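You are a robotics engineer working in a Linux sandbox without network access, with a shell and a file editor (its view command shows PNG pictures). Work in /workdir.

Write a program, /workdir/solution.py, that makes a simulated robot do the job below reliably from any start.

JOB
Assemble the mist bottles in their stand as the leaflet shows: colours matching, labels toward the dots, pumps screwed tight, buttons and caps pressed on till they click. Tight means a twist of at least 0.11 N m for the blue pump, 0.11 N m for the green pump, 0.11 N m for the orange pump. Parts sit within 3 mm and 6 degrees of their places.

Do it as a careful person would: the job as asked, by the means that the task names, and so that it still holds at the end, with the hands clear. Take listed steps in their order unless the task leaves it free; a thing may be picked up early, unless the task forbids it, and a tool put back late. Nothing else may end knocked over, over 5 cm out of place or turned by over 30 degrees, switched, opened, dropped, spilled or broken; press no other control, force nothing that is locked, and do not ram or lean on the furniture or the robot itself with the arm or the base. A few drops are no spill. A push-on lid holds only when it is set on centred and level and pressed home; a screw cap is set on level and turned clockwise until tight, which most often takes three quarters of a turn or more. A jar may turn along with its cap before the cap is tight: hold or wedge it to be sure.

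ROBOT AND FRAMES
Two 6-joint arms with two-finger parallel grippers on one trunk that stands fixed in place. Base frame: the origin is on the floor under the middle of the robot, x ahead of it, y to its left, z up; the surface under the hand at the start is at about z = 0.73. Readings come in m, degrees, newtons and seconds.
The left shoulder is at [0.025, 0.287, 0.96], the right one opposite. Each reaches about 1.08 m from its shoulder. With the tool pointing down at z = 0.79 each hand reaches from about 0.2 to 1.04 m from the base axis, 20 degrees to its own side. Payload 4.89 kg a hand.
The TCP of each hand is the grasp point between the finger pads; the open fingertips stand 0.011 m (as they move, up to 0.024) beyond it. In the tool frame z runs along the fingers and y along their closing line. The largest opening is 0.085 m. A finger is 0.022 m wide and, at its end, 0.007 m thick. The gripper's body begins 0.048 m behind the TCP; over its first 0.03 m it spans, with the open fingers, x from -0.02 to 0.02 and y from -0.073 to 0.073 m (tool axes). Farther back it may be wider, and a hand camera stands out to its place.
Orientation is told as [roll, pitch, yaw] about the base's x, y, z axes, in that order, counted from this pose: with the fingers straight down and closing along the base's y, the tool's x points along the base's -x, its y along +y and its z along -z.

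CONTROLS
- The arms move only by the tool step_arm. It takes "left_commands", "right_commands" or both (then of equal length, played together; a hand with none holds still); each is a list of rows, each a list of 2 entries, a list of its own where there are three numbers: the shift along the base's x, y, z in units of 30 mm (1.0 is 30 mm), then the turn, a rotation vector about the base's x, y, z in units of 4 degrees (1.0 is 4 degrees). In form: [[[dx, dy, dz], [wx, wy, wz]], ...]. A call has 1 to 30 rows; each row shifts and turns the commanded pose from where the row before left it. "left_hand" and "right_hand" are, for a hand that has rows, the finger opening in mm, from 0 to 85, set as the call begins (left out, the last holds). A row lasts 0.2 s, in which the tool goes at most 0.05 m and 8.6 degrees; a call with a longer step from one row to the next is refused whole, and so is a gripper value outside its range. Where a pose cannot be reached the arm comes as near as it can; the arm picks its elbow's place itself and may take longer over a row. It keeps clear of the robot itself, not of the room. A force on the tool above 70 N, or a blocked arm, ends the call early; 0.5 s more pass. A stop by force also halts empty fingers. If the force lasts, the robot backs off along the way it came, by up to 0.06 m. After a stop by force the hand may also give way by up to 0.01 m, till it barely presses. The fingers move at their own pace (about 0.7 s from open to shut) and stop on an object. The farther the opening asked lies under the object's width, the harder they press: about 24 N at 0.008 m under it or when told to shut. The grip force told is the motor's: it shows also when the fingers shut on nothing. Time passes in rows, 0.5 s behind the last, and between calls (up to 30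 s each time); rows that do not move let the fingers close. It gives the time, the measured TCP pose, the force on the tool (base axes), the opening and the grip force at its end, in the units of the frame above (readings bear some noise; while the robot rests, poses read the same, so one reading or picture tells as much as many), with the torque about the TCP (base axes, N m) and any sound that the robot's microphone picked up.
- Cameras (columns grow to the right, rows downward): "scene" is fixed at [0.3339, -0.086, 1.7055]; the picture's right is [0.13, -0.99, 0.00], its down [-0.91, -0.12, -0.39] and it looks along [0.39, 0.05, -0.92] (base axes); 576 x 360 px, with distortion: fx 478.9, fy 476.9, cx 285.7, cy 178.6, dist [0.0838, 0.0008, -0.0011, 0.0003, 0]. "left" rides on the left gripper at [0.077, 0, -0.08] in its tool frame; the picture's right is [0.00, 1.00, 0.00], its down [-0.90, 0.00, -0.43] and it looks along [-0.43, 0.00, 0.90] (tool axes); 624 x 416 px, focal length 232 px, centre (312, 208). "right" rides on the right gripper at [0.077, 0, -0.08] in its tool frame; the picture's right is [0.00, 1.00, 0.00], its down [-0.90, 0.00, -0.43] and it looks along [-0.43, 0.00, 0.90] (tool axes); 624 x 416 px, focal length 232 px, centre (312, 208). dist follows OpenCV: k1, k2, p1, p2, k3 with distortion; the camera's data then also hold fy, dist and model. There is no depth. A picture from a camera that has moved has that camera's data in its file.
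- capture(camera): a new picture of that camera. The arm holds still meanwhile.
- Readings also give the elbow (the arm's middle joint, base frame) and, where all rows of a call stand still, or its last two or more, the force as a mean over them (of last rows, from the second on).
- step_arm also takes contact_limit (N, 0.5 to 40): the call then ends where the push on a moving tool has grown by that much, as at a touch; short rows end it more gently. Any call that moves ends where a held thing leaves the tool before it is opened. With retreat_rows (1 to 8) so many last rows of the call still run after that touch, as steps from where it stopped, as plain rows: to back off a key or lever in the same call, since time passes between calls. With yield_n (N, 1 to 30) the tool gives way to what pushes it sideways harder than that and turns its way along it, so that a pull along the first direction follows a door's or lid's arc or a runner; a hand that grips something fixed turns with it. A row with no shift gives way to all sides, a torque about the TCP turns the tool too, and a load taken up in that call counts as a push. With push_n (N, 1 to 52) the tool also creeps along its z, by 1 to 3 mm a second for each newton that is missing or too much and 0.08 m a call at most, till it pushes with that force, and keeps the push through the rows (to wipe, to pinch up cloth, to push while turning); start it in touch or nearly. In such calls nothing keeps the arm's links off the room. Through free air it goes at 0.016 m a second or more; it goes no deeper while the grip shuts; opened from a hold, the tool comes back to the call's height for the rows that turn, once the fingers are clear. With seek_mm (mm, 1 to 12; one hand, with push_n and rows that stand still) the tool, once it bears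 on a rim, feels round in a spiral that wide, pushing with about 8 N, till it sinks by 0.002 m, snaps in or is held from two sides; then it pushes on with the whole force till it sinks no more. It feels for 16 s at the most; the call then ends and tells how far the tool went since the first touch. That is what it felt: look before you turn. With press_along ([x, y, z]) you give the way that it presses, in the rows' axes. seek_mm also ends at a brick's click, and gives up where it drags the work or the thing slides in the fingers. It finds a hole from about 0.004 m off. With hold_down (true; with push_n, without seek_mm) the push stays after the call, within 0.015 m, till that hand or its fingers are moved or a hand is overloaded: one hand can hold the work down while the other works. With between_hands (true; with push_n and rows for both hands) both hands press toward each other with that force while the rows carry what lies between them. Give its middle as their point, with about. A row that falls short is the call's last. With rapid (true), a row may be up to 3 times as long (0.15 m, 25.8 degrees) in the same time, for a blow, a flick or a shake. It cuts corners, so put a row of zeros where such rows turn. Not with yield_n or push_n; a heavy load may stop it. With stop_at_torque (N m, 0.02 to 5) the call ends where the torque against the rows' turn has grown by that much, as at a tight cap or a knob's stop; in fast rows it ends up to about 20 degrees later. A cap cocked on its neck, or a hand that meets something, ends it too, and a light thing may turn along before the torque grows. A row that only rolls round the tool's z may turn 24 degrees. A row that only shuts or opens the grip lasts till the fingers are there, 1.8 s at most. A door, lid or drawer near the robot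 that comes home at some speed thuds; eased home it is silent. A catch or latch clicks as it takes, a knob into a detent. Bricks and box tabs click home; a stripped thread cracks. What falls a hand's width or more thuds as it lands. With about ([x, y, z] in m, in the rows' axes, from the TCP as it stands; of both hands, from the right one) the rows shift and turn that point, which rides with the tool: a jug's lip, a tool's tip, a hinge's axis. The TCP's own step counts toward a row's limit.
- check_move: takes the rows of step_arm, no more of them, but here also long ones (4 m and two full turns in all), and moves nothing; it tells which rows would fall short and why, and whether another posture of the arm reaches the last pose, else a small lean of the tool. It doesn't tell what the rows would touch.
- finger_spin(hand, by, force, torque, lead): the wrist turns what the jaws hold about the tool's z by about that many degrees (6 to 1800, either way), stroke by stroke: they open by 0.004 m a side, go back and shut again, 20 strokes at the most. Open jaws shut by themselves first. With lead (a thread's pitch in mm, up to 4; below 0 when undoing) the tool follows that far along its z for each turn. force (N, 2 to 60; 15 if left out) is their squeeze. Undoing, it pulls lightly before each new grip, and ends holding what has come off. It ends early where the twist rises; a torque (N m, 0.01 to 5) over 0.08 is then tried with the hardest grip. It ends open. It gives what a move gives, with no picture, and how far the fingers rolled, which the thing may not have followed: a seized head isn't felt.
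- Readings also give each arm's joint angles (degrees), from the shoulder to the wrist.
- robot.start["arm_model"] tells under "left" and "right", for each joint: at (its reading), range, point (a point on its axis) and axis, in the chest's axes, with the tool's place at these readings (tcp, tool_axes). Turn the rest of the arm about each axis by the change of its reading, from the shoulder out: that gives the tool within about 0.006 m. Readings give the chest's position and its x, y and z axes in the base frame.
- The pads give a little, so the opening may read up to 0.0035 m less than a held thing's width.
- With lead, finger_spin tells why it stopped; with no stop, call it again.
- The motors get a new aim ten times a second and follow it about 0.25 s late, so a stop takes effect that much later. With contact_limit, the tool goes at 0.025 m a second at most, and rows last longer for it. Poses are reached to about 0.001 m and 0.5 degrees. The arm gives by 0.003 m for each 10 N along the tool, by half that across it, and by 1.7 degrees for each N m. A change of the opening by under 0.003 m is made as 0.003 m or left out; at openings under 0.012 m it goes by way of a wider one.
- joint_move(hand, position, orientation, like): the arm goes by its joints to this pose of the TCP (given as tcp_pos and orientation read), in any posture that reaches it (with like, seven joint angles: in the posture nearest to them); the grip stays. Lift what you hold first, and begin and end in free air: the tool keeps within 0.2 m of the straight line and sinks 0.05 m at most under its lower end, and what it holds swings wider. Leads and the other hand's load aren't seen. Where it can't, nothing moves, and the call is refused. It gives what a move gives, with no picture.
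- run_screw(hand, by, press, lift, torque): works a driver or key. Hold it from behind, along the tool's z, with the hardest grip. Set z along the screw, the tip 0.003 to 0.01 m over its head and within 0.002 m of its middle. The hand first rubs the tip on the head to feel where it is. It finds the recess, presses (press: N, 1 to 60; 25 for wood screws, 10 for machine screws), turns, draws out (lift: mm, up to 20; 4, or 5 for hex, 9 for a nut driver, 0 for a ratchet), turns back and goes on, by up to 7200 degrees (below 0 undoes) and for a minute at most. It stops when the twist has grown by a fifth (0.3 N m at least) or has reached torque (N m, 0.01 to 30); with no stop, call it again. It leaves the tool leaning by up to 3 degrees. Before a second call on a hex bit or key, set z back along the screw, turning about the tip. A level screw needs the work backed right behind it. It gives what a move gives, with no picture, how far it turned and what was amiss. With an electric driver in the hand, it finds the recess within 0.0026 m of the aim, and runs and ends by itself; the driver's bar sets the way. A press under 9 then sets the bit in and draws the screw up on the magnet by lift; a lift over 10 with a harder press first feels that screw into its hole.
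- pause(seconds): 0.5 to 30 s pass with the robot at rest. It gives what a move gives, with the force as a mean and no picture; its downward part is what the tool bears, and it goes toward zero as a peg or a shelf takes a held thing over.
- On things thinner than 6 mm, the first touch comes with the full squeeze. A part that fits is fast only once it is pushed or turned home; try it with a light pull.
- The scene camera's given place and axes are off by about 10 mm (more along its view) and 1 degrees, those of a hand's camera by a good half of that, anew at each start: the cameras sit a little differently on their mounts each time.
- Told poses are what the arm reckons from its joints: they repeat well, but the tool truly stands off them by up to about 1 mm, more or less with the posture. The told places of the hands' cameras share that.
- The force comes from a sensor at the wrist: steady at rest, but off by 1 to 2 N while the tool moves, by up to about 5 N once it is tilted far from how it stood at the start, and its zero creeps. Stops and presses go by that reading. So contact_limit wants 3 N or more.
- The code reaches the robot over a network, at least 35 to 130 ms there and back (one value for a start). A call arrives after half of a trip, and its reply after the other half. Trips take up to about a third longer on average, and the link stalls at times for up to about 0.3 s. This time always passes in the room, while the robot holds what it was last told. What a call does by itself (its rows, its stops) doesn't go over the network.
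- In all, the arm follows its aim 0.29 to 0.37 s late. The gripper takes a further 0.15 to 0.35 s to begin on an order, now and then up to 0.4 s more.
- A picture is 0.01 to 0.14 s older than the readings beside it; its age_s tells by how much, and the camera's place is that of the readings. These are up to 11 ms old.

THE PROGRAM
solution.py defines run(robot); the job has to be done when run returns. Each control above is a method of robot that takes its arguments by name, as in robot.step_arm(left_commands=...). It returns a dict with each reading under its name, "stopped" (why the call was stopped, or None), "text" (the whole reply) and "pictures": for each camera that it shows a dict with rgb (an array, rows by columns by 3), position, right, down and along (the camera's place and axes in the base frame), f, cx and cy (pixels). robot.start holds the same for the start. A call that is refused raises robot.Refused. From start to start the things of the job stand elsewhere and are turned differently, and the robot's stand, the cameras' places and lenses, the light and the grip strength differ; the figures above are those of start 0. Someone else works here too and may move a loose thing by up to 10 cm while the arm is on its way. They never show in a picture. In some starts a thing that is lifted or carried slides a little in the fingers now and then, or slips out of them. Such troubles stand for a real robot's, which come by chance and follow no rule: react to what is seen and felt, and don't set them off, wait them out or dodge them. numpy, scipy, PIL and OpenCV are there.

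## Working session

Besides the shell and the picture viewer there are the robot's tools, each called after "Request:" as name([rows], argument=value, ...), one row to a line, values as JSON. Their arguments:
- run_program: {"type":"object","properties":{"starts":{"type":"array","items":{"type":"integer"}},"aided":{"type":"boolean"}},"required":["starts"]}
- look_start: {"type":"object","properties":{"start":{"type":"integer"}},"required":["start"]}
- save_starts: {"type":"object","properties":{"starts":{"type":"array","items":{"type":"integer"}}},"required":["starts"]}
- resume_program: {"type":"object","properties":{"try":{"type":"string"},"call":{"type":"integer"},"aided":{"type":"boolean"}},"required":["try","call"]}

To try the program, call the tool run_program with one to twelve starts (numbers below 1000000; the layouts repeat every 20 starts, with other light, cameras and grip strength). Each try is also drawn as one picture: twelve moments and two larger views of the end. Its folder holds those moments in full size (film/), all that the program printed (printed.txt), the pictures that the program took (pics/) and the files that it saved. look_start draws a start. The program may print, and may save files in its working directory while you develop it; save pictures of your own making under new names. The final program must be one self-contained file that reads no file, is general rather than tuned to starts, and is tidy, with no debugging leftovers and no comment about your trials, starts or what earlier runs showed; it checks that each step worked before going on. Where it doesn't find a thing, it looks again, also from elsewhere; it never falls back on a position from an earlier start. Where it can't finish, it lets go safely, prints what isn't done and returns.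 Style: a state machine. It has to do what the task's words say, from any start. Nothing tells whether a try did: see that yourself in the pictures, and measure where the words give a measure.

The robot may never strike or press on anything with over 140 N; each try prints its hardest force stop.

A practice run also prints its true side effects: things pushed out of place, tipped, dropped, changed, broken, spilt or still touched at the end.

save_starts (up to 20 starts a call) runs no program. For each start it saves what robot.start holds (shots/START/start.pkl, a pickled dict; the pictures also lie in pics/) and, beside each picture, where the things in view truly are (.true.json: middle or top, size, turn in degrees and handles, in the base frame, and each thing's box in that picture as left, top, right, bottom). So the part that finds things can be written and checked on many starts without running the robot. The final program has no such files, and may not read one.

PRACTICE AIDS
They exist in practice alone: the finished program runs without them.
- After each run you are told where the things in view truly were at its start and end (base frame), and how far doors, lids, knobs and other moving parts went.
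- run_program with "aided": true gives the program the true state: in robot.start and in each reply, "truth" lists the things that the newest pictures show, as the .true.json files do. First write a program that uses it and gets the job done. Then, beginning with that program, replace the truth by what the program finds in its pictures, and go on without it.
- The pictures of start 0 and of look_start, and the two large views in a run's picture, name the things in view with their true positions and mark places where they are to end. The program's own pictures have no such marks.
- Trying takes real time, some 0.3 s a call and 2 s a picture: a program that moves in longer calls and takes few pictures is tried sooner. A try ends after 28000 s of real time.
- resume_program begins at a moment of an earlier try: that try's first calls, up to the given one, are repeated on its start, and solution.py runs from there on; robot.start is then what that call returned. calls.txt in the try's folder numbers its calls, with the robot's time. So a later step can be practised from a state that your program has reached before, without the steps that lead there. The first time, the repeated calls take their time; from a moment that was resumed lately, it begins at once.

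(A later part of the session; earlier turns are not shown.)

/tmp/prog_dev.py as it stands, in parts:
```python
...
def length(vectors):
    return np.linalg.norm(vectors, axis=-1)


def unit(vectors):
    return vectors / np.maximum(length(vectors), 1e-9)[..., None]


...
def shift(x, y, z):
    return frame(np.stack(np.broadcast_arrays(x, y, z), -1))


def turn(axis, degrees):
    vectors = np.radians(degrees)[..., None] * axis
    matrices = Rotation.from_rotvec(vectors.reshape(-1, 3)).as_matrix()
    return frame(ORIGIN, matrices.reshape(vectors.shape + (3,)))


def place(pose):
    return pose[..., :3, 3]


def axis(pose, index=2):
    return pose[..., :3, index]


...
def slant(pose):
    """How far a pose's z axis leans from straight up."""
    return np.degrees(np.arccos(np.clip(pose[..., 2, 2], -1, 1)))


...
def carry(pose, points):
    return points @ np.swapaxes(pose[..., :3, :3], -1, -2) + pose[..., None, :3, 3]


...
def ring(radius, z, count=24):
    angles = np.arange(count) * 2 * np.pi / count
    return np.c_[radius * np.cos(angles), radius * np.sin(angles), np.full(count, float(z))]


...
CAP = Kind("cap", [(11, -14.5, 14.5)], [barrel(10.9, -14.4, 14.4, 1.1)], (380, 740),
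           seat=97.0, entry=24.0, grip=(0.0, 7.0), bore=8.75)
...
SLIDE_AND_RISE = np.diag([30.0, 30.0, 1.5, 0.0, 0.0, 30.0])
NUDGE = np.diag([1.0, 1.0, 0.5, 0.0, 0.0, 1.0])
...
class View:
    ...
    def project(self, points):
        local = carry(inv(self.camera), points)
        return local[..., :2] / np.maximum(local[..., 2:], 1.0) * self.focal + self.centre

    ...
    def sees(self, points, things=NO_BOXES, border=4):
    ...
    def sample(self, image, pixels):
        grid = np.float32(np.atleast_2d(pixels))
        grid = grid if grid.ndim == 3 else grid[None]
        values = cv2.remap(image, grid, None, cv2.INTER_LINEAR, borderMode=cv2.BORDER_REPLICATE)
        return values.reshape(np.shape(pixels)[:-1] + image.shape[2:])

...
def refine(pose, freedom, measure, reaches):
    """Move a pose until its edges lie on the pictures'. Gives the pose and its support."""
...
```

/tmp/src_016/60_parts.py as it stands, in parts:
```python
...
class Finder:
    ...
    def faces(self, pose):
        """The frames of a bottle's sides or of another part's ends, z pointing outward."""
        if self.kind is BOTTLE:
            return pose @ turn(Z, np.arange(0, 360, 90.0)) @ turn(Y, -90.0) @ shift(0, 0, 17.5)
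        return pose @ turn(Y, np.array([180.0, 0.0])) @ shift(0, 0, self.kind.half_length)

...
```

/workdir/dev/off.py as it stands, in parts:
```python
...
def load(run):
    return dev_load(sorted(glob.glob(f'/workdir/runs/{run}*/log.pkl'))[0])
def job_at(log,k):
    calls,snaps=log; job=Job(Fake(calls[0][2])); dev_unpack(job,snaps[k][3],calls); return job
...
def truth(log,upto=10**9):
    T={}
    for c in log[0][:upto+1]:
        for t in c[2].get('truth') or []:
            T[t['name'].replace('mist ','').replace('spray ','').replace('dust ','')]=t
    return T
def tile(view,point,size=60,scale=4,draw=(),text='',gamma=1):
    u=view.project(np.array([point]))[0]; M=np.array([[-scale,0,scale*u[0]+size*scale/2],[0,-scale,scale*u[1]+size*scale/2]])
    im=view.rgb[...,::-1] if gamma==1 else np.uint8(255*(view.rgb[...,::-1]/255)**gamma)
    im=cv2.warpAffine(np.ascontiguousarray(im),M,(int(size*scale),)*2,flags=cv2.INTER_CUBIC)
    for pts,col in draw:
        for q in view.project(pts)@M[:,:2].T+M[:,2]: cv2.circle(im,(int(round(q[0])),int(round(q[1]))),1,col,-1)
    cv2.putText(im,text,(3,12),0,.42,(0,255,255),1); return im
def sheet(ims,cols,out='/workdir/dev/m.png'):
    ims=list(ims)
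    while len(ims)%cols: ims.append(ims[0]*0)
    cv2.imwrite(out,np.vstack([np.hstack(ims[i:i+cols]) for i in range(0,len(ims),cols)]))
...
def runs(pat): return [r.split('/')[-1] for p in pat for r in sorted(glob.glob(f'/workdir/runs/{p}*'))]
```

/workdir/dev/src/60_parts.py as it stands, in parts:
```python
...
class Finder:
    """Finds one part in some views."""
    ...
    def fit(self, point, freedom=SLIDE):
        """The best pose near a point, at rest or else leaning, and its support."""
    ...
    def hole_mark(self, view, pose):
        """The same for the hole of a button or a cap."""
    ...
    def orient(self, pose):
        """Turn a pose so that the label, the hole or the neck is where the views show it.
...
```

```bash
cd /workdir/dev; sed -n 301,600p src/80_job.py; cat src/90_run.py src/99_dev.py src/99_drop.py tail.py
```

```text
        unseen = Finder(world, part, self.close_views).orient(part.pose)[2]

        def cost(ways):
            return (((np.degrees(np.arcsin(ways[:, 2])) - 48) / 25) ** 2
                    + sameness(ways, place(part.pose), self.close_views)
                    - 2 * ramp(ways @ unseen.T, 0.2, 0.6).sum(1))

        distances = (170, 210) if part.kind is BOTTLE else (120, 150, 190)
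        view = self.look_at(carry(part.pose, part.kind.points[::4]), distances, cost, [part])
        if view is None or Finder(world, part, [view]).is_gone(part.pose):
            return self.lose_sight([part])
        self.close_views.append(view)
        finder = Finder(world, part, self.close_views)
        pose, backing = finder.fit(place(part.pose), SLIDE_AND_RISE)
        pose, sure, _ = finder.orient(pose)
        if len(self.close_views) > 1:
            pose, backing = refine(pose, SLIDE_AND_RISE, finder.measure, (2,))
        dev_note("look", place(pose), slant(pose), backing, sure)
        if backing > BORNE_OUT:
            part.pose, part.last_place = pose, place(pose)
        if len(self.close_views) < (2 if backing > WELL_BORNE_OUT and sure > 0.8 else 4):
            return State.LOOK
        if backing > BORNE_OUT:
            return State.PLAN
        return self.lose_sight([other for other in world.parts
                                if other.colour == part.colour and not other.mounted])

    def lose_sight(self, parts):
        print(f"The {self.part.name} is not where it was seen.")
        self.part.attempts += 1
        for part in parts:
            part.pose = None
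        self.views = self.views[-1:]
        self.review()
        return State.CHOOSE

    def plan(self):
        """Choose a grasp; where there is none, try the other arm, and then make room."""
        world, part = self.world, self.part
        part.attempts += 1
        for arm in (self.arm, self.other(self.arm)):
            if arm is not self.arm:
                self.use(arm)
            self.plan_made = self.planner(arm, part.attempts - 1).plan(part, self.aside)
            if self.plan_made:
                return State.PICK
        print(f"There is no room to take the {part.name}.")
        near = [other for other in world.parts if other is not part and not other.mounted
                and other.pose is not None and other.kind is not PUMP
                and length(place(other.pose) - place(part.pose)) < 90]
        if part.attempts > 3 and near and not self.aside:
            self.part = min(near, key=lambda other: length(place(other.pose) - place(part.pose))
                            + 20 * other.attempts)
            self.close_views, self.aside = [], True
            return State.LOOK
        return State.CHOOSE

    def pick(self):
        arm, part, plan = self.arm, self.part, self.plan_made
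        self.go(part.pose @ inv(plan.hold) @ shift(0, 0, -APPROACH), plan.opening, settle=2)
        pose, backing = Finder(self.world, part, [self.snap()]).follow(part.pose)
        dev_note("before", place(pose) - place(part.pose), angle_between(pose, part.pose), backing)
        if backing is not None and (backing < BORNE_OUT or length(place(pose - part.pose)) > 4):
            print(f"The {part.name} has moved.")
            self.close_views = []
            return State.LOOK
        part.pose, goal = pose, pose @ inv(plan.hold)
        arm.way_out = goal @ shift(0, 0, -APPROACH)
        arm.move(goal @ shift(0, 0, -APPROACH + 12))
        left = arm.feel(goal)
        if left > 2.5:
            raise Setback(f"the fingers met something on their way to the {part.name}")
        if left:
            arm.move(arm.aim @ shift(0, 0, -0.7))
        arm.set_jaws(plan.width - SQUEEZE)
        self.check_grip()
        view = self.snap()
        arm.load, arm.hold, arm.clicked = part, plan.hold.copy(), False
        self.origin, self.stumbles = pose, 0
        arm.hold[[0, 2], 3] = place(inv(view.tool) @ pose)[[0, 2]]
        part.held, part.laid, part.pose, self.views = True, False, None, []
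        arm.way_out = arm.aim @ shift(0, 0, -plan.draw)
        arm.back_off()
        self.check_grip()
        return State.FIT if plan.direct else State.SET_DOWN

    def set_down(self):
        """Stand or lay the part on a free spot; failing that, put it back where it was."""
        arm, part, rise = self.arm, self.part, 2 * HOVER
        self.plan_made = self.plan_made._replace(direct=False)
        self.follow_load(self.snap())
        target = self.planner().resting_place(part, arm.hold, self.plan_made.width)
        if target is None:
            target, rise = self.origin, self.plan_made.draw
        arm.way_out = above = self.hover(lambda: target, rise)
        arm.move(above)
        left = arm.feel(shift(0, 0, -rise - 3) @ above, step=2.5)
        dev_note("set down", left)
        if left > 9 and self.stumbles < 2:
            raise Setback(f"the {part.name} met something on its way down")
        part.laid = target is not self.origin
        self.let_go(arm.aim @ arm.hold)
        return State.CHOOSE if self.aside or part.attempts >= MAX_ATTEMPTS else State.LOOK

    def fit(self):
        """Lower the part onto its seat, and press a button or a cap till it clicks."""
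        world, arm, part, kind = self.world, self.arm, self.part, self.part.kind
        end = self.planner().seat_tool(part, arm.hold, self.plan_made.width)
        if end is None:
            print(f"The {part.name} cannot be seated as it is held.")
            return State.SET_DOWN
        spin = inv(world.seat(part)) @ end[0] @ arm.hold
        rise = kind.entry + HOVER
        arm.way_out = above = self.hover(lambda: world.seat(part) @ spin, rise)
        arm.move(above, settle=1)
        dev_aim(self)
        goal = shift(0, 0, -rise - 2) @ above
        left = arm.feel(shift(0, 0, 22) @ goal) if rise > 40 else 0
        left = left + 22 if left else arm.feel(goal, step=2.0)
        dev_note("lowered", left, arm.read("contact_force"), arm.clicked)
        if left > 5.5 and not arm.clicked:
            arm.push(8.0, seek_mm=4)
            dev_note("sought", arm.reply["stopped"])
            left = arm.feel(frame((*place(arm.aim)[:2], goal[2, 3]), goal[:3, :3]), step=2.0)
            dev_note("lowered", left, arm.read("contact_force"), arm.clicked)
        if left > 5.5 and not arm.clicked:
            raise Setback(f"the {part.name} does not go in")
        for force in CLICK_FORCES if kind.bore else ():
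            if not arm.clicked:
                arm.push(force)
        if not arm.clicked:
            self.check_grip()
            if kind.bore:
                raise Setback(f"the {part.name} does not click")
        return self.leave_seated()

    def leave_seated(self):
        """Let go of the part on its seat; the fingers stay round a pump if they can turn it."""
        world, arm, part = self.world, self.arm, self.part
        part.mounted, part.done = True, part.kind is not PUMP
        slid = length(place(arm.hold - self.plan_made.hold))
        if part.kind is PUMP and slant(arm.aim) > 178 and slid < 4:
            arm.load, part.held, part.pose = None, False, world.seat(part)
            return State.SCREW
        self.let_go(world.seat(part))
        return State.CHOOSE

    def screw(self):
        """One hand holds the stand down while the other turns the pump until it is tight."""
        world, part, width = self.world, self.part, 2 * PUMP.radius
        part.attempts += 1
        if self.arm.way_out is None:
            self.reach_for_pump()
        arm, helper = self.arm, self.other(self.arm)
        self.brace(helper)
        rolled, tight = arm.screw(1080, torque=TIGHT_TORQUE)
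        dev_note("screwed", rolled, tight)
        if not tight:
            rolled, tight = arm.screw(360, torque=TIGHT_TORQUE)
        if not tight:
            raise Setback(f"the {part.name} does not get tight")
        part.done = True
        part.pose = world.seat(part)
        arm.set_jaws(width + PLAY)
        arm.way_out = arm.aim @ shift(0, 0, -APPROACH)
        arm.back_off()
        helper.back_off()
        self.views = []
        return State.CHOOSE

    def reach_for_pump(self):
        """Put the open fingers round a pump that sits loose on its bottle."""
        world, part, width = self.world, self.part, 2 * PUMP.radius
        self.use(self.arm_near(place(part.pose)))
        arm = self.arm
        self.locate_stand()
        pose, backing = Finder(world, part, self.views[-1:]).follow(part.pose, rise=6.0)
        if backing is not None and backing < BORNE_OUT:
            part.mounted = False
            raise Setback(f"the {part.name} is not on its bottle")
        grasp = tool_pose(Z * (fingertip(width) - PUMP.grip[1] + pose[2, 3] - part.pose[2, 3]))
        goal = world.seat(part) @ grasp
        self.go(goal @ shift(0, 0, -APPROACH), width + PLAY, settle=1)
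        arm.way_out = arm.aim
        if arm.feel(goal) > 2.5:
            raise Setback(f"the fingers met something on their way to the {part.name}")

    def brace(self, helper):
        planner = self.planner(helper)
        for tool in planner.bracing_tools()[:10]:
            above = shift(0, 0, 12) @ tool
            outside = shift(0, 0, 25) @ tool @ shift(0, 0, -APPROACH)
            if planner.route(outside, BRACING_OPENING):
                self.go(outside, BRACING_OPENING, helper)
                helper.way_out = outside
                helper.move(above)
                left = helper.feel(shift(0, 0, -6) @ tool, step=2.5)
                dev_note("braced", left)
                if not 0 < left < 11:
                    raise Setback("the fingers do not meet the stand's top")
                helper.push(BRACING_FORCE, hold_down=True)
                return
        raise Setback("there is no room to hold the stand")

    def inspect(self):
        """See from the front that the topmost parts sit right; take up again any that doesn't."""
        world, earlier = self.world, []
        self.use(self.arm)
        mounted = [part for part in world.parts if part.mounted]
        doubtful = {part: None for part in mounted if part.done and not part.inspected}
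        while doubtful and len(earlier) < 3:
            points = np.array([place(part.pose) for part in mounted])
            front = world.stand[:3, :3] @ unit(np.array([-0.85, 0, 0.5]))
            view = self.look_at(points, (220, 270), lambda ways: 12 * (1 - ways @ front)
                                + 2 * sameness(ways, points.mean(0), earlier), mounted)
            if view is None:
                raise Setback("the stand cannot be seen from the front")
            earlier.append(view)
            if not self.follow_stand(view):
                view = self.views[-1]
            for part in list(doubtful):
                part.inspected, doubtful[part] = Finder(world, part, [view]).inspect()
                if part.inspected:
                    del doubtful[part]
        for part, pose in doubtful.items():
            print(f"The {part.name} does not sit right.")
            part.attempts += 3
            part.done, part.mounted = False, part.kind is PUMP and pose is not None
            part.pose, part.last_place = pose, place(part.pose)
        return State.CHOOSE

    def recover(self):
        """Get the hands clear after a setback, and go on from what is then the case."""
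        arm, part, dropped = self.arm, self.part, False
        if part:
            part.attempts += 1
        arm.step(arm.aim[None])
        if arm.load and arm.clicked:
            return self.leave_seated()
        if arm.load and not self.is_gripping():
            print(f"The {part.name} has slipped out of the fingers.")
            seat, here = self.world.seat(part), place(arm.aim @ arm.hold)
            part.pose = seat if length((here - place(seat))[:2]) < 30 else None
            arm.load, part.held, part.last_place = None, False, here
            self.views, self.close_views, dropped = [], [], True
        if arm.way_out is not None and not arm.load:
            arm.set_jaws(max(self.plan_made.opening, arm.jaw_gap()))
        for either in (arm, self.other(arm)):
            either.back_off()
        if dropped and part.pose is not None:
            return State.LOOK
        if not arm.load:
            return State.CHOOSE if self.world.slots else State.FIND_BOARD
        patient = self.stumbles < 3 and part.attempts < MAX_ATTEMPTS
        return State.FIT if self.plan_made.direct and patient else State.SET_DOWN

    def after_setback(self, state):
        """After too many setbacks all parts are given up, so that a held one is put down."""
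        self.setbacks += 1
        self.stumbles += 1
        if sum(arm.jolts for arm in self.arms) >= MAX_JOLTS:
            self.setbacks = max(self.setbacks + 2, MAX_SETBACKS)
        if self.setbacks >= MAX_SETBACKS:
            for part in self.world.parts:
                part.attempts, part.inspected = MAX_ATTEMPTS, True
        if state is State.FINISH:
            return None
        return State.RECOVER if self.setbacks < MAX_SETBACKS + 5 else State.FINISH

    def finish(self):
        undone = [part.name for part in self.world.parts if not part.done]
        print("Not done: " + ", ".join(undone) if undone else "All three bottles are assembled.")
        if self.arm.load:
            self.arm.feel(shift(0, 0, TABLE_Z - self.arm.aim[2, 3]) @ self.arm.aim)
            self.let_go(self.arm.aim @ self.arm.hold)
        if self.world.slots:
            for arm in (self.arm, self.other(self.arm)):
                self.park(arm)




def run(robot):
    job, state = Job(robot), State.FIND_BOARD
    while state:
        try:
            state = getattr(job, state.name.lower())()
        except Exception as setback:
            print(f"{state.name}: {setback}")
            state = job.after_setback(state)


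MAX_SETBACKS = 20


def run(robot):
    job, state = dev_start(robot)
    while state:
        dev_state(job, state)
        try:
            state = getattr(job, state.name.lower())()
        except Exception as setback:
            if not isinstance(setback, Setback):
                import traceback; print(traceback.format_exc()[-600:]); job.setbacks += 3
            print(f"[{job.robot.n}] {state.name}: {setback}")
            dev_note("SETBACK", str(setback))
            state = job.after_setback(state)
        if state and (DEV.get('stop') and DEV['stop'](job, state) or job.robot.t > 2000):
            dev_state(job, state)
            break
    print('t=%.0f real=%.0f cpu=%.0f calls=%d' % (job.robot.t, _tm.time() - _T0, _tm.process_time(), job.robot.n))

_step = Arm.step
DROP = {}


def _dropping_step(arm, tools, **options):
    part = arm.load
    if part is not None and part.name in DROP and length(place(tools[-1]) - place(arm.aim)) > 20:
        if DROP[part.name] > 0:
            DROP[part.name] -= 1
        else:
            del DROP[part.name]
            if len(tools) < 5:
                tools = arm.path(arm.aim, tools[-1], 15.0, 8.0)
            k = DEV['rng'].integers(1, max(2, min(len(tools) - 2, 7)))
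            _step(arm, tools[:k], **options)
            w = arm.jaw_gap()
            dev_note('DROPPING', part.name, place(arm.aim))
            _step(arm, tools[k:k + 3], **{arm.name + '_hand': w + 8})
            _step(arm, arm.aim[None], **{arm.name + '_hand': w - 8})
            return 'stopped: the held thing left the tool'
    return _step(arm, tools, **options)


Arm.step = _dropping_step
_ds = dev_start


def dev_start(robot):
    rng = DEV['rng'] = np.random.default_rng(int(abs(sum(robot.start['right_tcp_pos']) * 1e5)))
    DROP[rng.choice(COLOURS) + ' bottle'] = int(rng.random() < 0.75)
    DROP[rng.choice(COLOURS) + ' pump'] = int(rng.random() < 0.6)
    print(DROP)
    DEV['stop'] = lambda job, state: state is State.LOOK and job.part.kind is BUTTON and not job.aside
    return _ds(robot)



MAX_SETBACKS = 20


def run(robot):
    job, state = dev_start(robot)
    while state:
        dev_state(job, state)
        try:
            state = getattr(job, state.name.lower())()
        except Exception as setback:
            if not isinstance(setback, Setback):
                import traceback; print(traceback.format_exc()[-600:]); job.setbacks += 3
            print(f"[{job.robot.n}] {state.name}: {setback}")
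            dev_note("SETBACK", str(setback))
            state = job.after_setback(state)
        if state and (DEV.get('stop') and DEV['stop'](job, state) or job.robot.t > 2000):
            dev_state(job, state)
            break
    print('t=%.0f real=%.0f cpu=%.0f calls=%d' % (job.robot.t, _tm.time() - _T0, _tm.process_time(), job.robot.n))


# ============================== development only ==============================
import pickle as _pk, time as _tm, base64 as _b64
np.set_printoptions(suppress=True, precision=2, linewidth=160)


class Recorder:
    def __init__(s, robot):
        s._r, s.start, s.Refused, s.n, s.t = robot, robot.start, robot.Refused, 0, 0
        s.f = open('log.pkl', 'wb'); s.put(('start', {}, dict(robot.start)))
    def put(s, x): _pk.dump(x, s.f); s.f.flush()
    def __getattr__(s, name):
        def call(**kw):
            s.n += 1
            r = getattr(s._r, name)(**kw)
            s.t = r.get('time', s.t)
            d = dict(r)
            if r.get('pictures'):
                for p in r['pictures'].values(): p['call'] = s.n
                d['pictures'] = {c: dict(p, rgb=cv2.imencode('.png', p['rgb'])[1]) for c, p in r['pictures'].items()}
            s.put((name, kw, d))
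            s.last = r
            if r.get('heard') or (r.get('stopped') and 'as much as was asked' not in r['stopped']): dev_note('call', name, r.get('heard'), r.get('stopped'))
            return r
        return call


_vi = View.__init__
def _view_init(self, arm, picture, screens):
    _vi(self, arm, picture, screens); self.call = picture.get('call')
View.__init__ = _view_init


def dev_pack(job):
    def pk(x):
        if isinstance(x, Arm): return ('@arm', job.arms.index(x))
        if isinstance(x, Part): return ('@part', job.world.parts.index(x))
        if isinstance(x, View): return ('@view', x.call, job.arms.index(x.arm), NO_BOXES, x.screens)
        if isinstance(x, Kind): return ('@kind', KINDS.index(x))
        if isinstance(x, Plan): return ('@plan', tuple(x))
        if isinstance(x, list): return [pk(y) for y in x]
        if isinstance(x, set): return ('@set', [pk(y) for y in x])
        return x
    def d(o, skip): return {k: pk(v) for k, v in vars(o).items() if k not in skip}
    return dict(job=d(job, ('robot', 'world', 'arms')), world=d(job.world, ('parts',)), parts=[d(p, ()) for p in job.world.parts], arms=[d(a, ('robot',)) for a in job.arms])


def dev_unpack(job, snap, log):
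    cache = {}
    def up(x):
        if isinstance(x, list): return [up(y) for y in x]
        if isinstance(x, tuple) and x and isinstance(x[0], str) and x[0][:1] == '@':
            if x[0] == '@arm': return job.arms[x[1]]
            if x[0] == '@part': return job.world.parts[x[1]]
            if x[0] == '@kind': return KINDS[x[1]]
            if x[0] == '@plan': return Plan(*x[1]) if len(x[1]) == 5 else Plan(*x[1][:2], x[1][1] + 10, *x[1][2:])
            if x[0] == '@set': return set(up(x[1]))
            if x[1] not in cache:
                arm = job.arms[x[2]]; p = dict(log[x[1]][2]['pictures'][arm.name]); p['rgb'] = cv2.imdecode(p['rgb'], 1)
                cache[x[1]] = View(arm, p, NO_BOXES); cache[x[1]].screens = np.concatenate([x[3], x[4]])
            return cache[x[1]]
        return x.copy() if isinstance(x, np.ndarray) else x
    for o, d in [*zip(job.arms, snap['arms']), *zip(job.world.parts, snap['parts']), (job.world, snap['world']), (job, snap['job'])]:
        for k, v in d.items(): setattr(o, k, up(v))


def dev_load(path):
    calls, snaps = [], []
    with open(path, 'rb') as f:
        while True:
            try: x = _pk.load(f)
            except (EOFError, _pk.UnpicklingError): break
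            (snaps if x[0] == '@state' else calls).append(x)
    return calls, snaps


_T0 = _tm.time()
DEV = {}
_REC = [None]


def dev_note(*a):
    r = _REC[0]
    if r is None:
        if DEV.get('echo'): print('     ', *[round(float(x), 2) if isinstance(x, (float, np.floating)) else x for x in a])
        return
    with open('notes.txt', 'a') as f:
        print('    [%d]' % r.n, *[round(float(x), 2) if isinstance(x, (float, np.floating)) else x for x in a], file=f)


def dev_truth(r):
    return {t['name'].replace('mist ', '').replace('spray ', '').replace('dust ', ''): t for t in r.get('truth') or []}


def dev_aim(job):
    T = dev_truth(job.arm.reply); p = job.part
    if p.name in T and 'bottle stand' in T:
        st = T['bottle stand']; S = frame(1000 * np.array(st['centre'])) @ turn(Z, st['yaw'] + 90.0)
        base = T.get(p.colour + ' ' + KINDS[KINDS.index(p.kind) - 1].name) if p.kind is not BOTTLE else None
        target = 1000 * np.array(base['centre']) if base else place(S @ shift(POCKET_X, job.world.slots[p.colour], 0))
        c = 1000 * np.array(T[p.name]['centre'])
        dev_note('TRUE aim error', (c - target)[:2], 'z err', c[2] - (job.arm.aim @ job.arm.hold @ shift(0, 0, {BOTTLE: 7, PUMP: -31.5}.get(p.kind, 0)))[2, 3], 'tilt', T[p.name]['tilt'], 'yaw', T[p.name]['yaw'], st['yaw'], 'stand err', (place(job.world.stand) - place(S) - 18 * Z))


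def dev_start(robot):
    rec = _REC[0] = Recorder(robot)
    job = Job(rec)
    if DEV.get('resume'):
        snap, pics, state = _pk.loads(_b64.b64decode(DEV['resume']))
        dev_unpack(job, snap, pics)
        for arm in job.arms: arm.reply = robot.start
        return job, State[state]
    return job, State.FIND_BOARD


def dev_state(job, state):
    r = job.robot
    r.put(('@state', state.name, r.n, dev_pack(job)))
    with open('notes.txt', 'a') as f:
        print('[%d] t=%.0f real=%.0f cpu=%.0f %s %s %s' % (r.n, r.t, _tm.time() - _T0, _tm.process_time(), state.name, job.part.name if job.part else '', job.arm.name), file=f)
```

```bash
cd /workdir/dev; cat t30.py; cat off.py; ls ../runs | tail -30; nproc; df -h /workdir | tail -1
```

```text
# regression of close looks: error and support
from off import *
import multiprocessing as mp
def one(run):
    log=load(run);out=[];seen=set()
    for k,s in enumerate(log[1]):
        if s[1]!='PLAN': continue
        job=job_at(log,k);p=job.part
        key=(p.name,tuple((place(p.pose)/8).round()))
        if key in seen or not job.close_views: continue
        seen.add(key)
        t=truth(log,s[2]).get(p.name)
        if not t: continue
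        tp=true_pose(t,p.kind); f=Finder(job.world,p,job.close_views[:2])
        pose,b=f.fit(place(p.pose)+(2,-2,0),SLIDE_AND_RISE); pose,sure,_=f.orient(pose); pose,b=refine(pose,SLIDE_AND_RISE,f.measure,(2,))
        if p.kind is BOTTLE: e=place(pose@shift(0,0,7))-1000*np.array(t['centre'])
        else: e=place(pose)-place(tp)
        out.append((run,p.name,t['tilt'],round(slant(pose)),round(float(length(e[:2])),1),round(b,2),round(sure,1),round(abs(axis(pose)@axis(p.pose)),2),float(axis(pose)@axis(p.pose))<0))
    return out
if __name__=='__main__':
    rows=sum(mp.Pool(2).map(one,runs(sys.argv[1:])),[])
    for c in COLOURS:
        r=[x for x in rows if x[1].startswith(c)]; print(c,len(r),'err %.2f'%np.mean([x[4] for x in r]),'support %.2f'%np.mean([x[5] for x in r]),np.sort([x[5] for x in r])[:5])
    for x in rows:
        if x[4]>2.2 or x[5]<.52 or x[6]<.8 or abs(x[2]-x[3])>10 or x[8]: print(x)
# offline access to the program and the logs
import sys,glob,pickle,types,numpy as np,cv2
src=''.join(open(f).read() for f in sorted(glob.glob('/workdir/dev/src/[1-8]*.py')))+open('/workdir/dev/tail.py').read()
open('/tmp/prog_dev.py','w').write(src); sys.path.insert(0,'/tmp'); sys.dont_write_bytecode=True
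import prog_dev as P
from prog_dev import *
class Fake:
    Refused=RuntimeError
    def __init__(s,start): s.start=start
def load(run):
    return dev_load(sorted(glob.glob(f'/workdir/runs/{run}*/log.pkl'))[0])
def job_at(log,k):
    calls,snaps=log; job=Job(Fake(calls[0][2])); dev_unpack(job,snaps[k][3],calls); return job
def picture(log,n):
    p=list(log[0][n][2]['pictures'].values())[0]; return cv2.imdecode(p['rgb'],1)
def truth(log,upto=10**9):
    T={}
    for c in log[0][:upto+1]:
        for t in c[2].get('truth') or []:
            T[t['name'].replace('mist ','').replace('spray ','').replace('dust ','')]=t
    return T
def tile(view,point,size=60,scale=4,draw=(),text='',gamma=1):
    u=view.project(np.array([point]))[0]; M=np.array([[-scale,0,scale*u[0]+size*scale/2],[0,-scale,scale*u[1]+size*scale/2]])
    im=view.rgb[...,::-1] if gamma==1 else np.uint8(255*(view.rgb[...,::-1]/255)**gamma)
    im=cv2.warpAffine(np.ascontiguousarray(im),M,(int(size*scale),)*2,flags=cv2.INTER_CUBIC)
    for pts,col in draw:
        for q in view.project(pts)@M[:,:2].T+M[:,2]: cv2.circle(im,(int(round(q[0])),int(round(q[1]))),1,col,-1)
    cv2.putText(im,text,(3,12),0,.42,(0,255,255),1); return im
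def sheet(ims,cols,out='/workdir/dev/m.png'):
    ims=list(ims)
    while len(ims)%cols: ims.append(ims[0]*0)
    cv2.imwrite(out,np.vstack([np.hstack(ims[i:i+cols]) for i in range(0,len(ims),cols)]))
def true_pose(t,kind):
    return frame(1000*np.array(t['centre']))@turn(Z,float(t['yaw']))@turn(X,-float(t['tilt']))@turn(Z,90.)@shift(0,0,{BOTTLE:-7,PUMP:31.5}.get(kind,0))
def view_at(log,job,n):
    calls=log[0]; arm=[a for a in job.arms if a.name in calls[n][2]['pictures']][0]
    p=dict(calls[n][2]['pictures'][arm.name]); p['rgb']=cv2.imdecode(p['rgb'],1)
    for m in range(n,-1,-1):
        if arm.name+'_opening' in calls[m][2]: arm.reply=calls[m][2]; break
    return View(arm,p,NO_BOXES)
def runs(pat): return [r.split('/')[-1] for p in pat for r in sorted(glob.glob(f'/workdir/runs/{p}*'))]
013_start0
014_start2
014_start4
014_start7
014_start9
015_start7
016_start1
016_start10
016_start11
016_start12
016_start16
016_start18
016_start19
016_start3
016_start5
016_start6
016_start7
016_start8
017_start13
017_start14
017_start15
017_start17
017_start20
017_start21
017_start22
017_start23
017_start24
017_start25
017_start26
017_start31
2
/dev/vda        252G  4.2G   77G   6% /
```

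```bash
cd /workdir/dev; cat > t47.py <<'E'
from off import *
log=load('016_start19'); ims=[]
for k,s in enumerate(log[1]):
    if s[1]!='PLAN': continue
    job=job_at(log,k);p=job.part
    if p.kind is not CAP: continue
    t=truth(log,s[2]).get(p.name)
    print(k,s[2],p.name,'slant',round(slant(p.pose)),'true tilt',t['tilt'],'yaw',t['yaw'],'axis',axis(p.pose),len(job.close_views))
    f=Finder(job.world,p,job.close_views)
    flips=turn(Y,np.array([0.,180.]))
    for v in job.close_views:
        app=refine(p.pose,NUDGE,Finder(job.world,p,[v]).measure,(3,2))[0]
        m=[f.hole_mark(v,app@fl) for fl in flips]
        print('    ',v.call,np.round(m,2), 'facing',[round(float(-axis(app@fl)@unit(v.eye-place(app))),2) for fl in flips])
        ims.append(tile(v,place(p.pose),size=70,scale=3.4,text=f'{k} {p.name} {np.round(m,1)}'))
sheet(ims,6)
E
python t47.py
```

```text
79 274 blue cap slant 90 true tilt 89 yaw 145.0 axis [0.65 0.76 0.  ] 2
     272 [ 0.84 -0.  ] facing [0.56, -0.56]
     274 [-0. -1.] facing [-0.61, 0.61]
84 295 blue cap slant 0 true tilt 0 yaw -2.0 axis [0. 0. 1.] 2
     293 [-0. -1.] facing [-0.85, 0.85]
     295 [-0. -1.] facing [-0.7, 0.7]
90 315 green cap slant 90 true tilt 90 yaw -111.0 axis [-0.93  0.36  0.  ] 2
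     313 [-0. -1.] facing [-0.68, 0.68]
     315 [ 1. -0.] facing [0.65, -0.65]
97 340 green cap slant 90 true tilt 90 yaw 0.0 axis [-0.01 -1.   -0.  ] 4
     334 [ 0.75 -0.  ] facing [0.65, -0.65]
     336 [-0.   -0.34] facing [-0.57, 0.57]
     338 [-0.  -0.3] facing [-0.54, 0.54]
     340 [-0.   -0.13] facing [-0.59, 0.59]
102 359 green cap slant 90 true tilt 90 yaw 90.0 axis [-1.  0.  0.] 2
     357 [-0. -1.] facing [-0.64, 0.64]
     359 [ 1. -0.] facing [0.66, -0.66]
107 378 green cap slant 0 true tilt 0 yaw 44.0 axis [0. 0. 1.] 2
     376 [-0. -1.] facing [-0.77, 0.77]
     378 [-0. -1.] facing [-0.73, 0.73]
114 399 orange cap slant 90 true tilt 90 yaw -155.0 axis [ 0.4  -0.92 -0.  ] 3
     395 [-0. -1.] facing [-0.68, 0.68]
     397 [ 0. -0.] facing [0.61, -0.61]
     399 [ 1. -0.] facing [0.68, -0.68]
119 419 orange cap slant 0 true tilt 0 yaw -165.0 axis [0. 0. 1.] 2
     417 [-0. -1.] facing [-0.69, 0.69]
     419 [-0. -1.] facing [-0.78, 0.78]
```

View /workdir/dev/m.png

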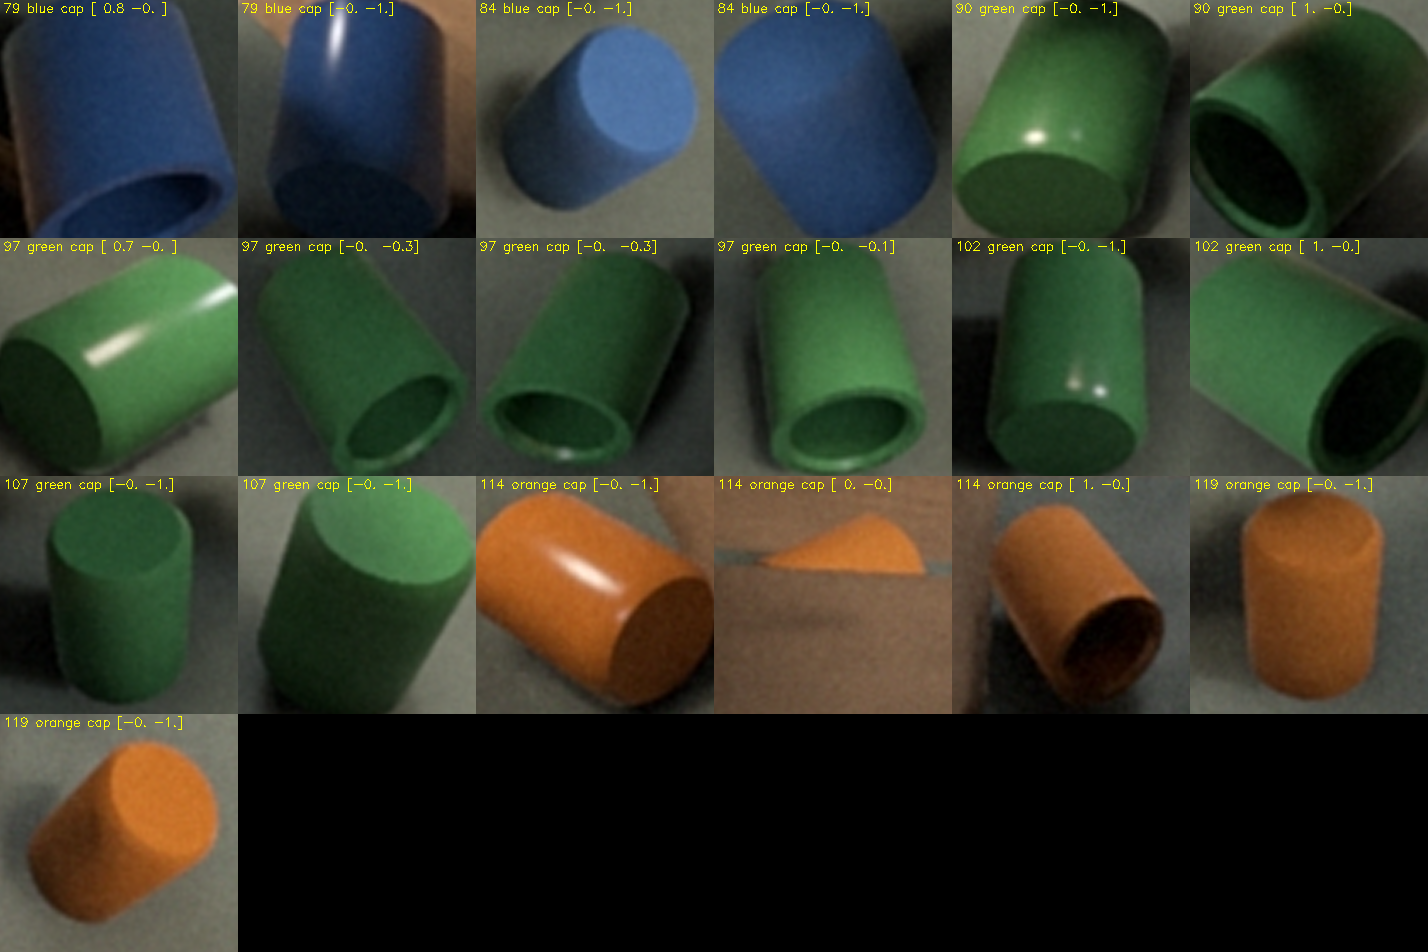

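```bash
cd /workdir/dev; cat > t47.py <<'E'
from off import *
log=load('016_start19'); ims=[]
for k in (97,114):
    s=log[1][k]
    job=job_at(log,k);p=job.part
    t=truth(log,s[2]).get(p.name)
    print(k,s[2],p.name,place(p.pose),t['centre'],t['yaw'])
    f=Finder(job.world,p,job.close_views)
    flips=turn(Y,np.array([0.,180.]))
    pose,b=f.fit(place(p.pose)+(2,-2,0),SLIDE_AND_RISE); print('refit',place(pose),axis(pose),b, f.orient(pose)[1], axis(f.orient(pose)[0]))
    for po in (p.pose,pose):
      for v in job.close_views:
        app=refine(po,NUDGE,Finder(job.world,p,[v]).measure,(3,2))[0]
        m=[f.hole_mark(v,app@fl) for fl in flips]
        ims.append(tile(v,place(p.pose),size=100,scale=3.4,text=f'{k} {p.name} {np.round(m,1)}',draw=[(carry(app,CAP.points),(0,0,255)),(carry(app,np.r_[ring(8.75,14.5),ring(8.75,-14.5)]),(255,255,0))]))
sheet(ims,4)
E
python t47.py; grep -n "green cap" -A3 ../runs/016_start19/notes.txt | cut -c1-150 | head -70
```

```text
97 340 green cap [605.63 277.81 751.72] [0.605, 0.279, 0.753] 0.0
refit [605.57 278.48 751.94] [0.01 1.   0.  ] 0.7443462668067791 0.4209158420562744 [-0.01 -1.   -0.  ]
114 399 orange cap [ 809.16 -175.01  751.85] [0.809, -0.175, 0.753] -155.0
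refit [ 808.76 -174.18  751.9 ] [-0.41  0.91  0.  ] 0.7901365809363112 1.02830970287323 [ 0.41 -0.91 -0.  ]
206:[311] t=828 real=1069 cpu=90 LOOK green cap left
207-    [313] look [601.25 -27.36 751.44] 90.0 0.78 1.0
208:[313] t=832 real=1072 cpu=90 LOOK green cap left
209-    [315] look [601.46 -27.   751.37] 90.0 0.7 2.0
210:[315] t=839 real=1076 cpu=91 PLAN green cap left
211:[315] t=839 real=1077 cpu=92 PICK green cap left
212-    [319] before [-0.25  0.26  0.  ] 0.96 0.79
213:[324] t=857 real=1087 cpu=92 SET_DOWN green cap left
214-    [325] load 0.76 0.76 [ 1.41 -0.   -1.13]
215-    [327] load 0.62 0.73 [-1.08  0.    2.52]
216-    [330] set down 3.06
217:[332] t=871 real=1101 cpu=93 LOOK green cap left
218-    [334] look [604.94 278.52 752.  ] 90.0 0.81 1.0
219:[334] t=873 real=1103 cpu=93 LOOK green cap left
220-    [336] look [604.99 278.38 751.93] 90.0 0.75 0.72
221:[336] t=878 real=1106 cpu=94 LOOK green cap left
222-    [338] look [605.18 278.4  751.79] 90.0 0.69 0.68
223:[338] t=882 real=1111 cpu=95 LOOK green cap left
224-    [340] look [605.63 277.81 751.72] 90.0 0.73 0.13
225:[340] t=887 real=1115 cpu=96 PLAN green cap left
226:[340] t=887 real=1116 cpu=97 PICK green cap left
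227-    [342] before [-0.48  0.39  0.  ] 0.03 0.73
228:[347] t=902 real=1124 cpu=97 SET_DOWN green cap left
229-    [348] load 0.68 0.7 [-0.75  0.    0.35]
230-    [350] load 0.66 0.65 [-0.86  0.    0.81]
231-    [353] set down 3.03
232:[355] t=913 real=1134 cpu=98 LOOK green cap left
233-    [357] look [604.38 277.75 752.85] 90.0 0.84 0.9
234:[357] t=916 real=1136 cpu=98 LOOK green cap left
235-    [359] look [604.42 277.67 751.7 ] 90.0 0.79 2.0
236:[359] t=921 real=1139 cpu=99 PLAN green cap left
237:[359] t=921 real=1140 cpu=100 PICK green cap left
238-    [361] before [0.58 0.13 0.  ] 0.1 0.79
239:[366] t=934 real=1147 cpu=100 SET_DOWN green cap left
240-    [367] load 0.75 0.78 [-0.91 -0.    0.93]
241-    [369] load 0.73 0.74 [ 1.14 -0.   -1.48]
242-    [372] set down 3.41
243:[374] t=947 real=1159 cpu=100 LOOK green cap left
244-    [376] look [606.15 278.56 754.69] 0.0 0.82 1.0
245:[376] t=951 real=1162 cpu=101 LOOK green cap left
246-    [378] look [605.83 278.86 754.78] 0.0 0.88 2.0
247:[378] t=955 real=1164 cpu=101 PLAN green cap left
248:[378] t=955 real=1165 cpu=101 PICK green cap left
249-    [380] before [ 0.29 -0.04  0.  ] 0.0 0.74
250:[385] t=966 real=1171 cpu=101 FIT green cap left
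251-    [387] load 0.55 0.6 [-1.1  -0.    2.17]
252-    [387] stand [ 0.43 -0.06  0.06] 0.84
253-    [388] TRUE aim error [-1.  0.] z err 1.92 tilt 0 yaw 31.0 -92.0 stand err [ 0.02 -0.57 -0.92]
--
256:[392] t=980 real=1183 cpu=102 CHOOSE green cap left
257-[392] t=980 real=1183 cpu=102 LOOK orange cap left
258-    [395] look [ 808.91 -174.84  752.35] 90.0 0.86 0.45
259-[395] t=987 real=1187 cpu=102 LOOK orange cap right
--
287:    [436] inspect green cap [ 1.12 -0.14 -0.41] 0.75
288-    [436] inspect orange cap [ 0.47 -0.03 -0.54] 0.71
289-[436] t=1065 real=1242 cpu=107 CHOOSE orange cap right
290-[436] t=1065 real=1242 cpu=107 FINISH orange cap right
```

View /workdir/dev/m.png

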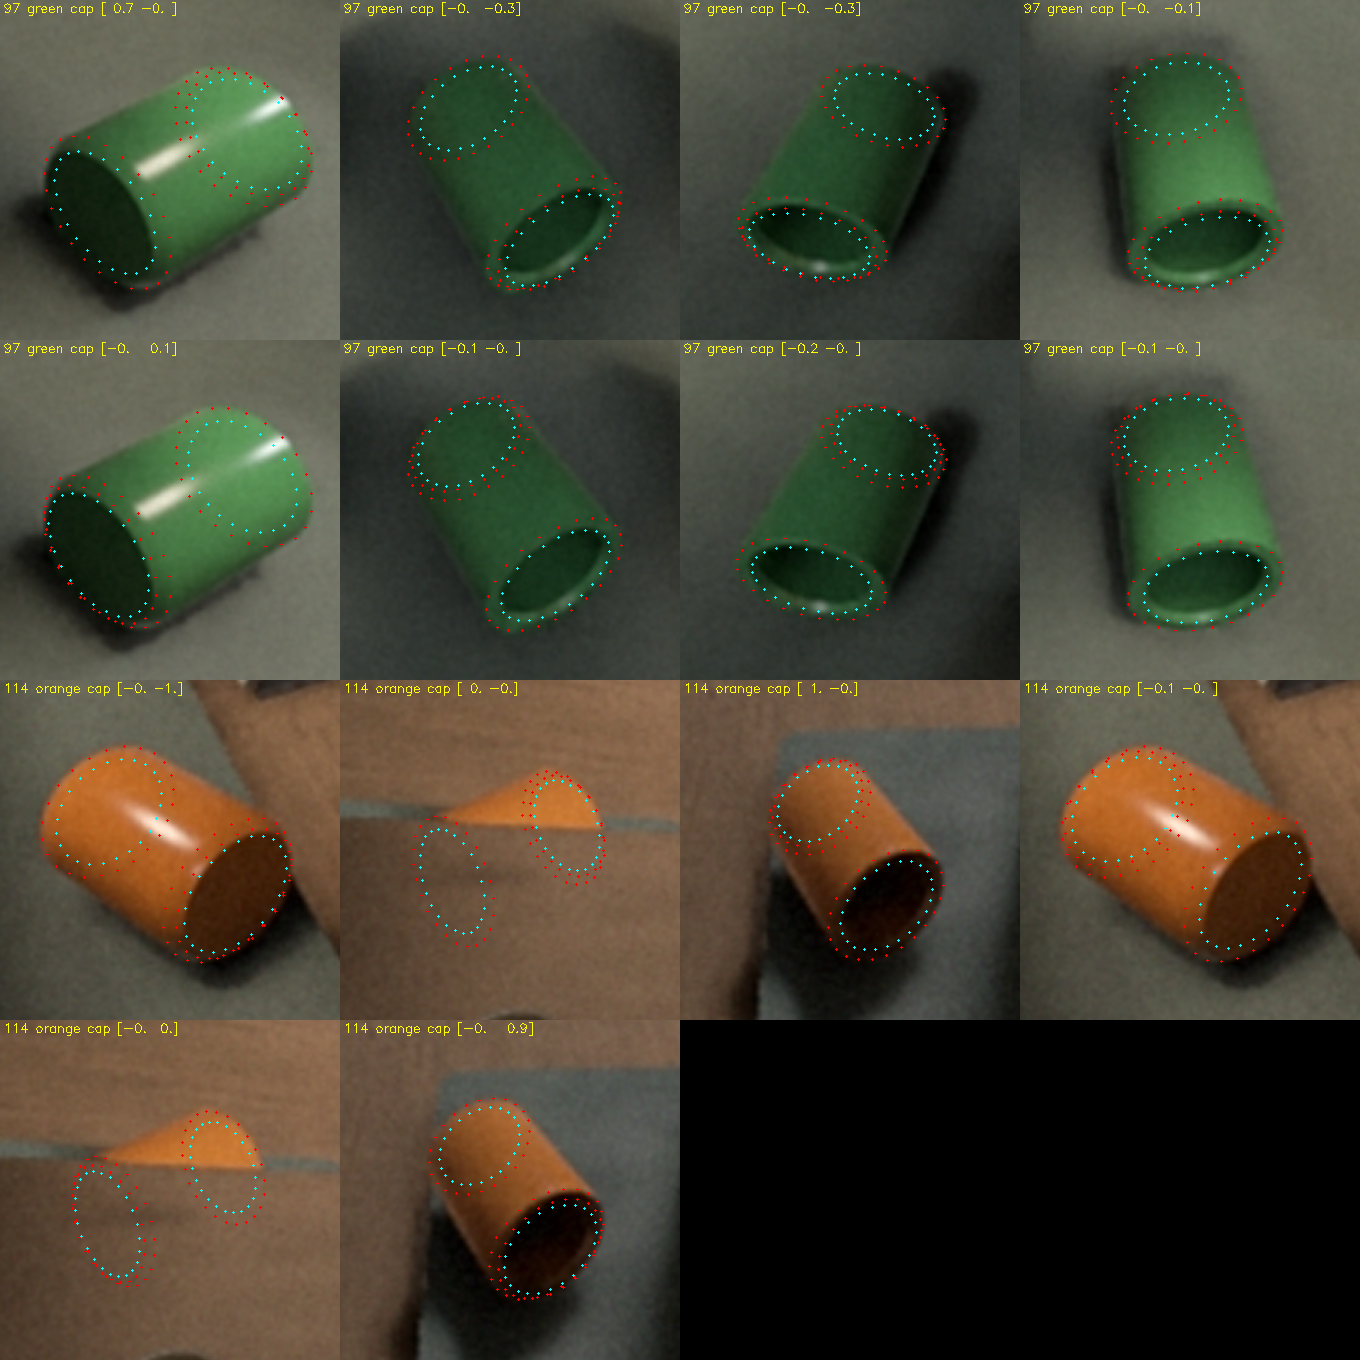

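```bash
cd /workdir/dev; cat > t48.py <<'E'
from off import *
import multiprocessing as mp
G=np.arange(-13,13.01,.25)
def one(run):
    try: log=load(run)
    except Exception as e: return []
    out=[];seen=set()
    for k,s in enumerate(log[1]):
        if s[1]!='PLAN': continue
        try: job=job_at(log,k)
        except Exception as e: continue
        p=job.part
        if not p.kind.bore or p.pose is None: continue
        t=truth(log,s[2]).get(p.name)
        f=Finder(job.world,p,job.close_views)
        flips=turn(Y,np.array([0.,180.]))
        for v in job.close_views:
            if v.call in seen: continue
            seen.add(v.call)
            for i0,f0 in enumerate(flips):
              app=refine(p.pose@f0,NUDGE,Finder(job.world,p,[v]).measure,(3,2))[0]
              for i,fl in enumerate(flips):
                face=app@fl@turn(Y,180.)@shift(0,0,p.kind.half_length)
                facing=axis(face)@unit(v.eye-place(face))
                if facing<.15: continue
                spots=carry(face,place(shift(*np.meshgrid(G,G),0)))
                rgb=v.sample(v.tone,v.project(spots))**2+2; ok=v.sees(spots,f.things)
                if ok.mean()<.5: continue
                out.append(dict(run=run,k=k,call=v.call,name=p.name,kind=p.kind.name,facing=facing,rgb=np.float16(rgb),ok=ok,believed=(i0==i),wrong=i0,old=f.hole_mark(v,app@fl),tilt=t and t['tilt'],dist=length(v.eye-place(face))))
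    return out
if __name__=='__main__':
    rows=sum(mp.Pool(2).map(one,runs(['01[0-6]'])),[])
    pickle.dump(rows,open('/tmp/faces.pkl','wb')); print(len(rows))
    for kind in ('cap','button'):
        print(kind,[sum(r['kind']==kind and r['believed']==b and not r['wrong'] for r in rows) for b in (True,False)])
E
time python t48.py
```

```text
1029
cap [137, 224]
button [14, 140]
real	4m23.773s
user	6m27.383s
sys	0m48.092s
```

```bash
cd /workdir/dev; cat > t49.py <<'E'
from off import *
rows=pickle.load(open('/tmp/faces.pkl','rb'))
def im(r,text):
    a=np.float32(r['rgb']); a=a/np.percentile(a[20:-20,20:-20].max(-1),97)*230
    a=np.uint8(a.clip(0,255))[...,::-1].copy(); a[~r['ok']]//=3
    a=cv2.resize(a,(84,84),interpolation=cv2.INTER_AREA); cv2.putText(a,text,(1,10),0,.33,(0,255,255),1); return a
if __name__=='__main__':
    kind,b=sys.argv[1],sys.argv[2]=='1'
    sel=[(i,r) for i,r in enumerate(rows) if r['kind']==kind and r['believed']==b and not r['wrong']]
    sel.sort(key=lambda x:x[1]['old']*(1 if b else -1))
    sheet([im(r,f"{i} {r['old']:.1f}") for i,r in sel[:160]],16)
E
python t49.py cap 1; cp m.png m2.png; python t49.py cap 0
```

```text
(no output)
```

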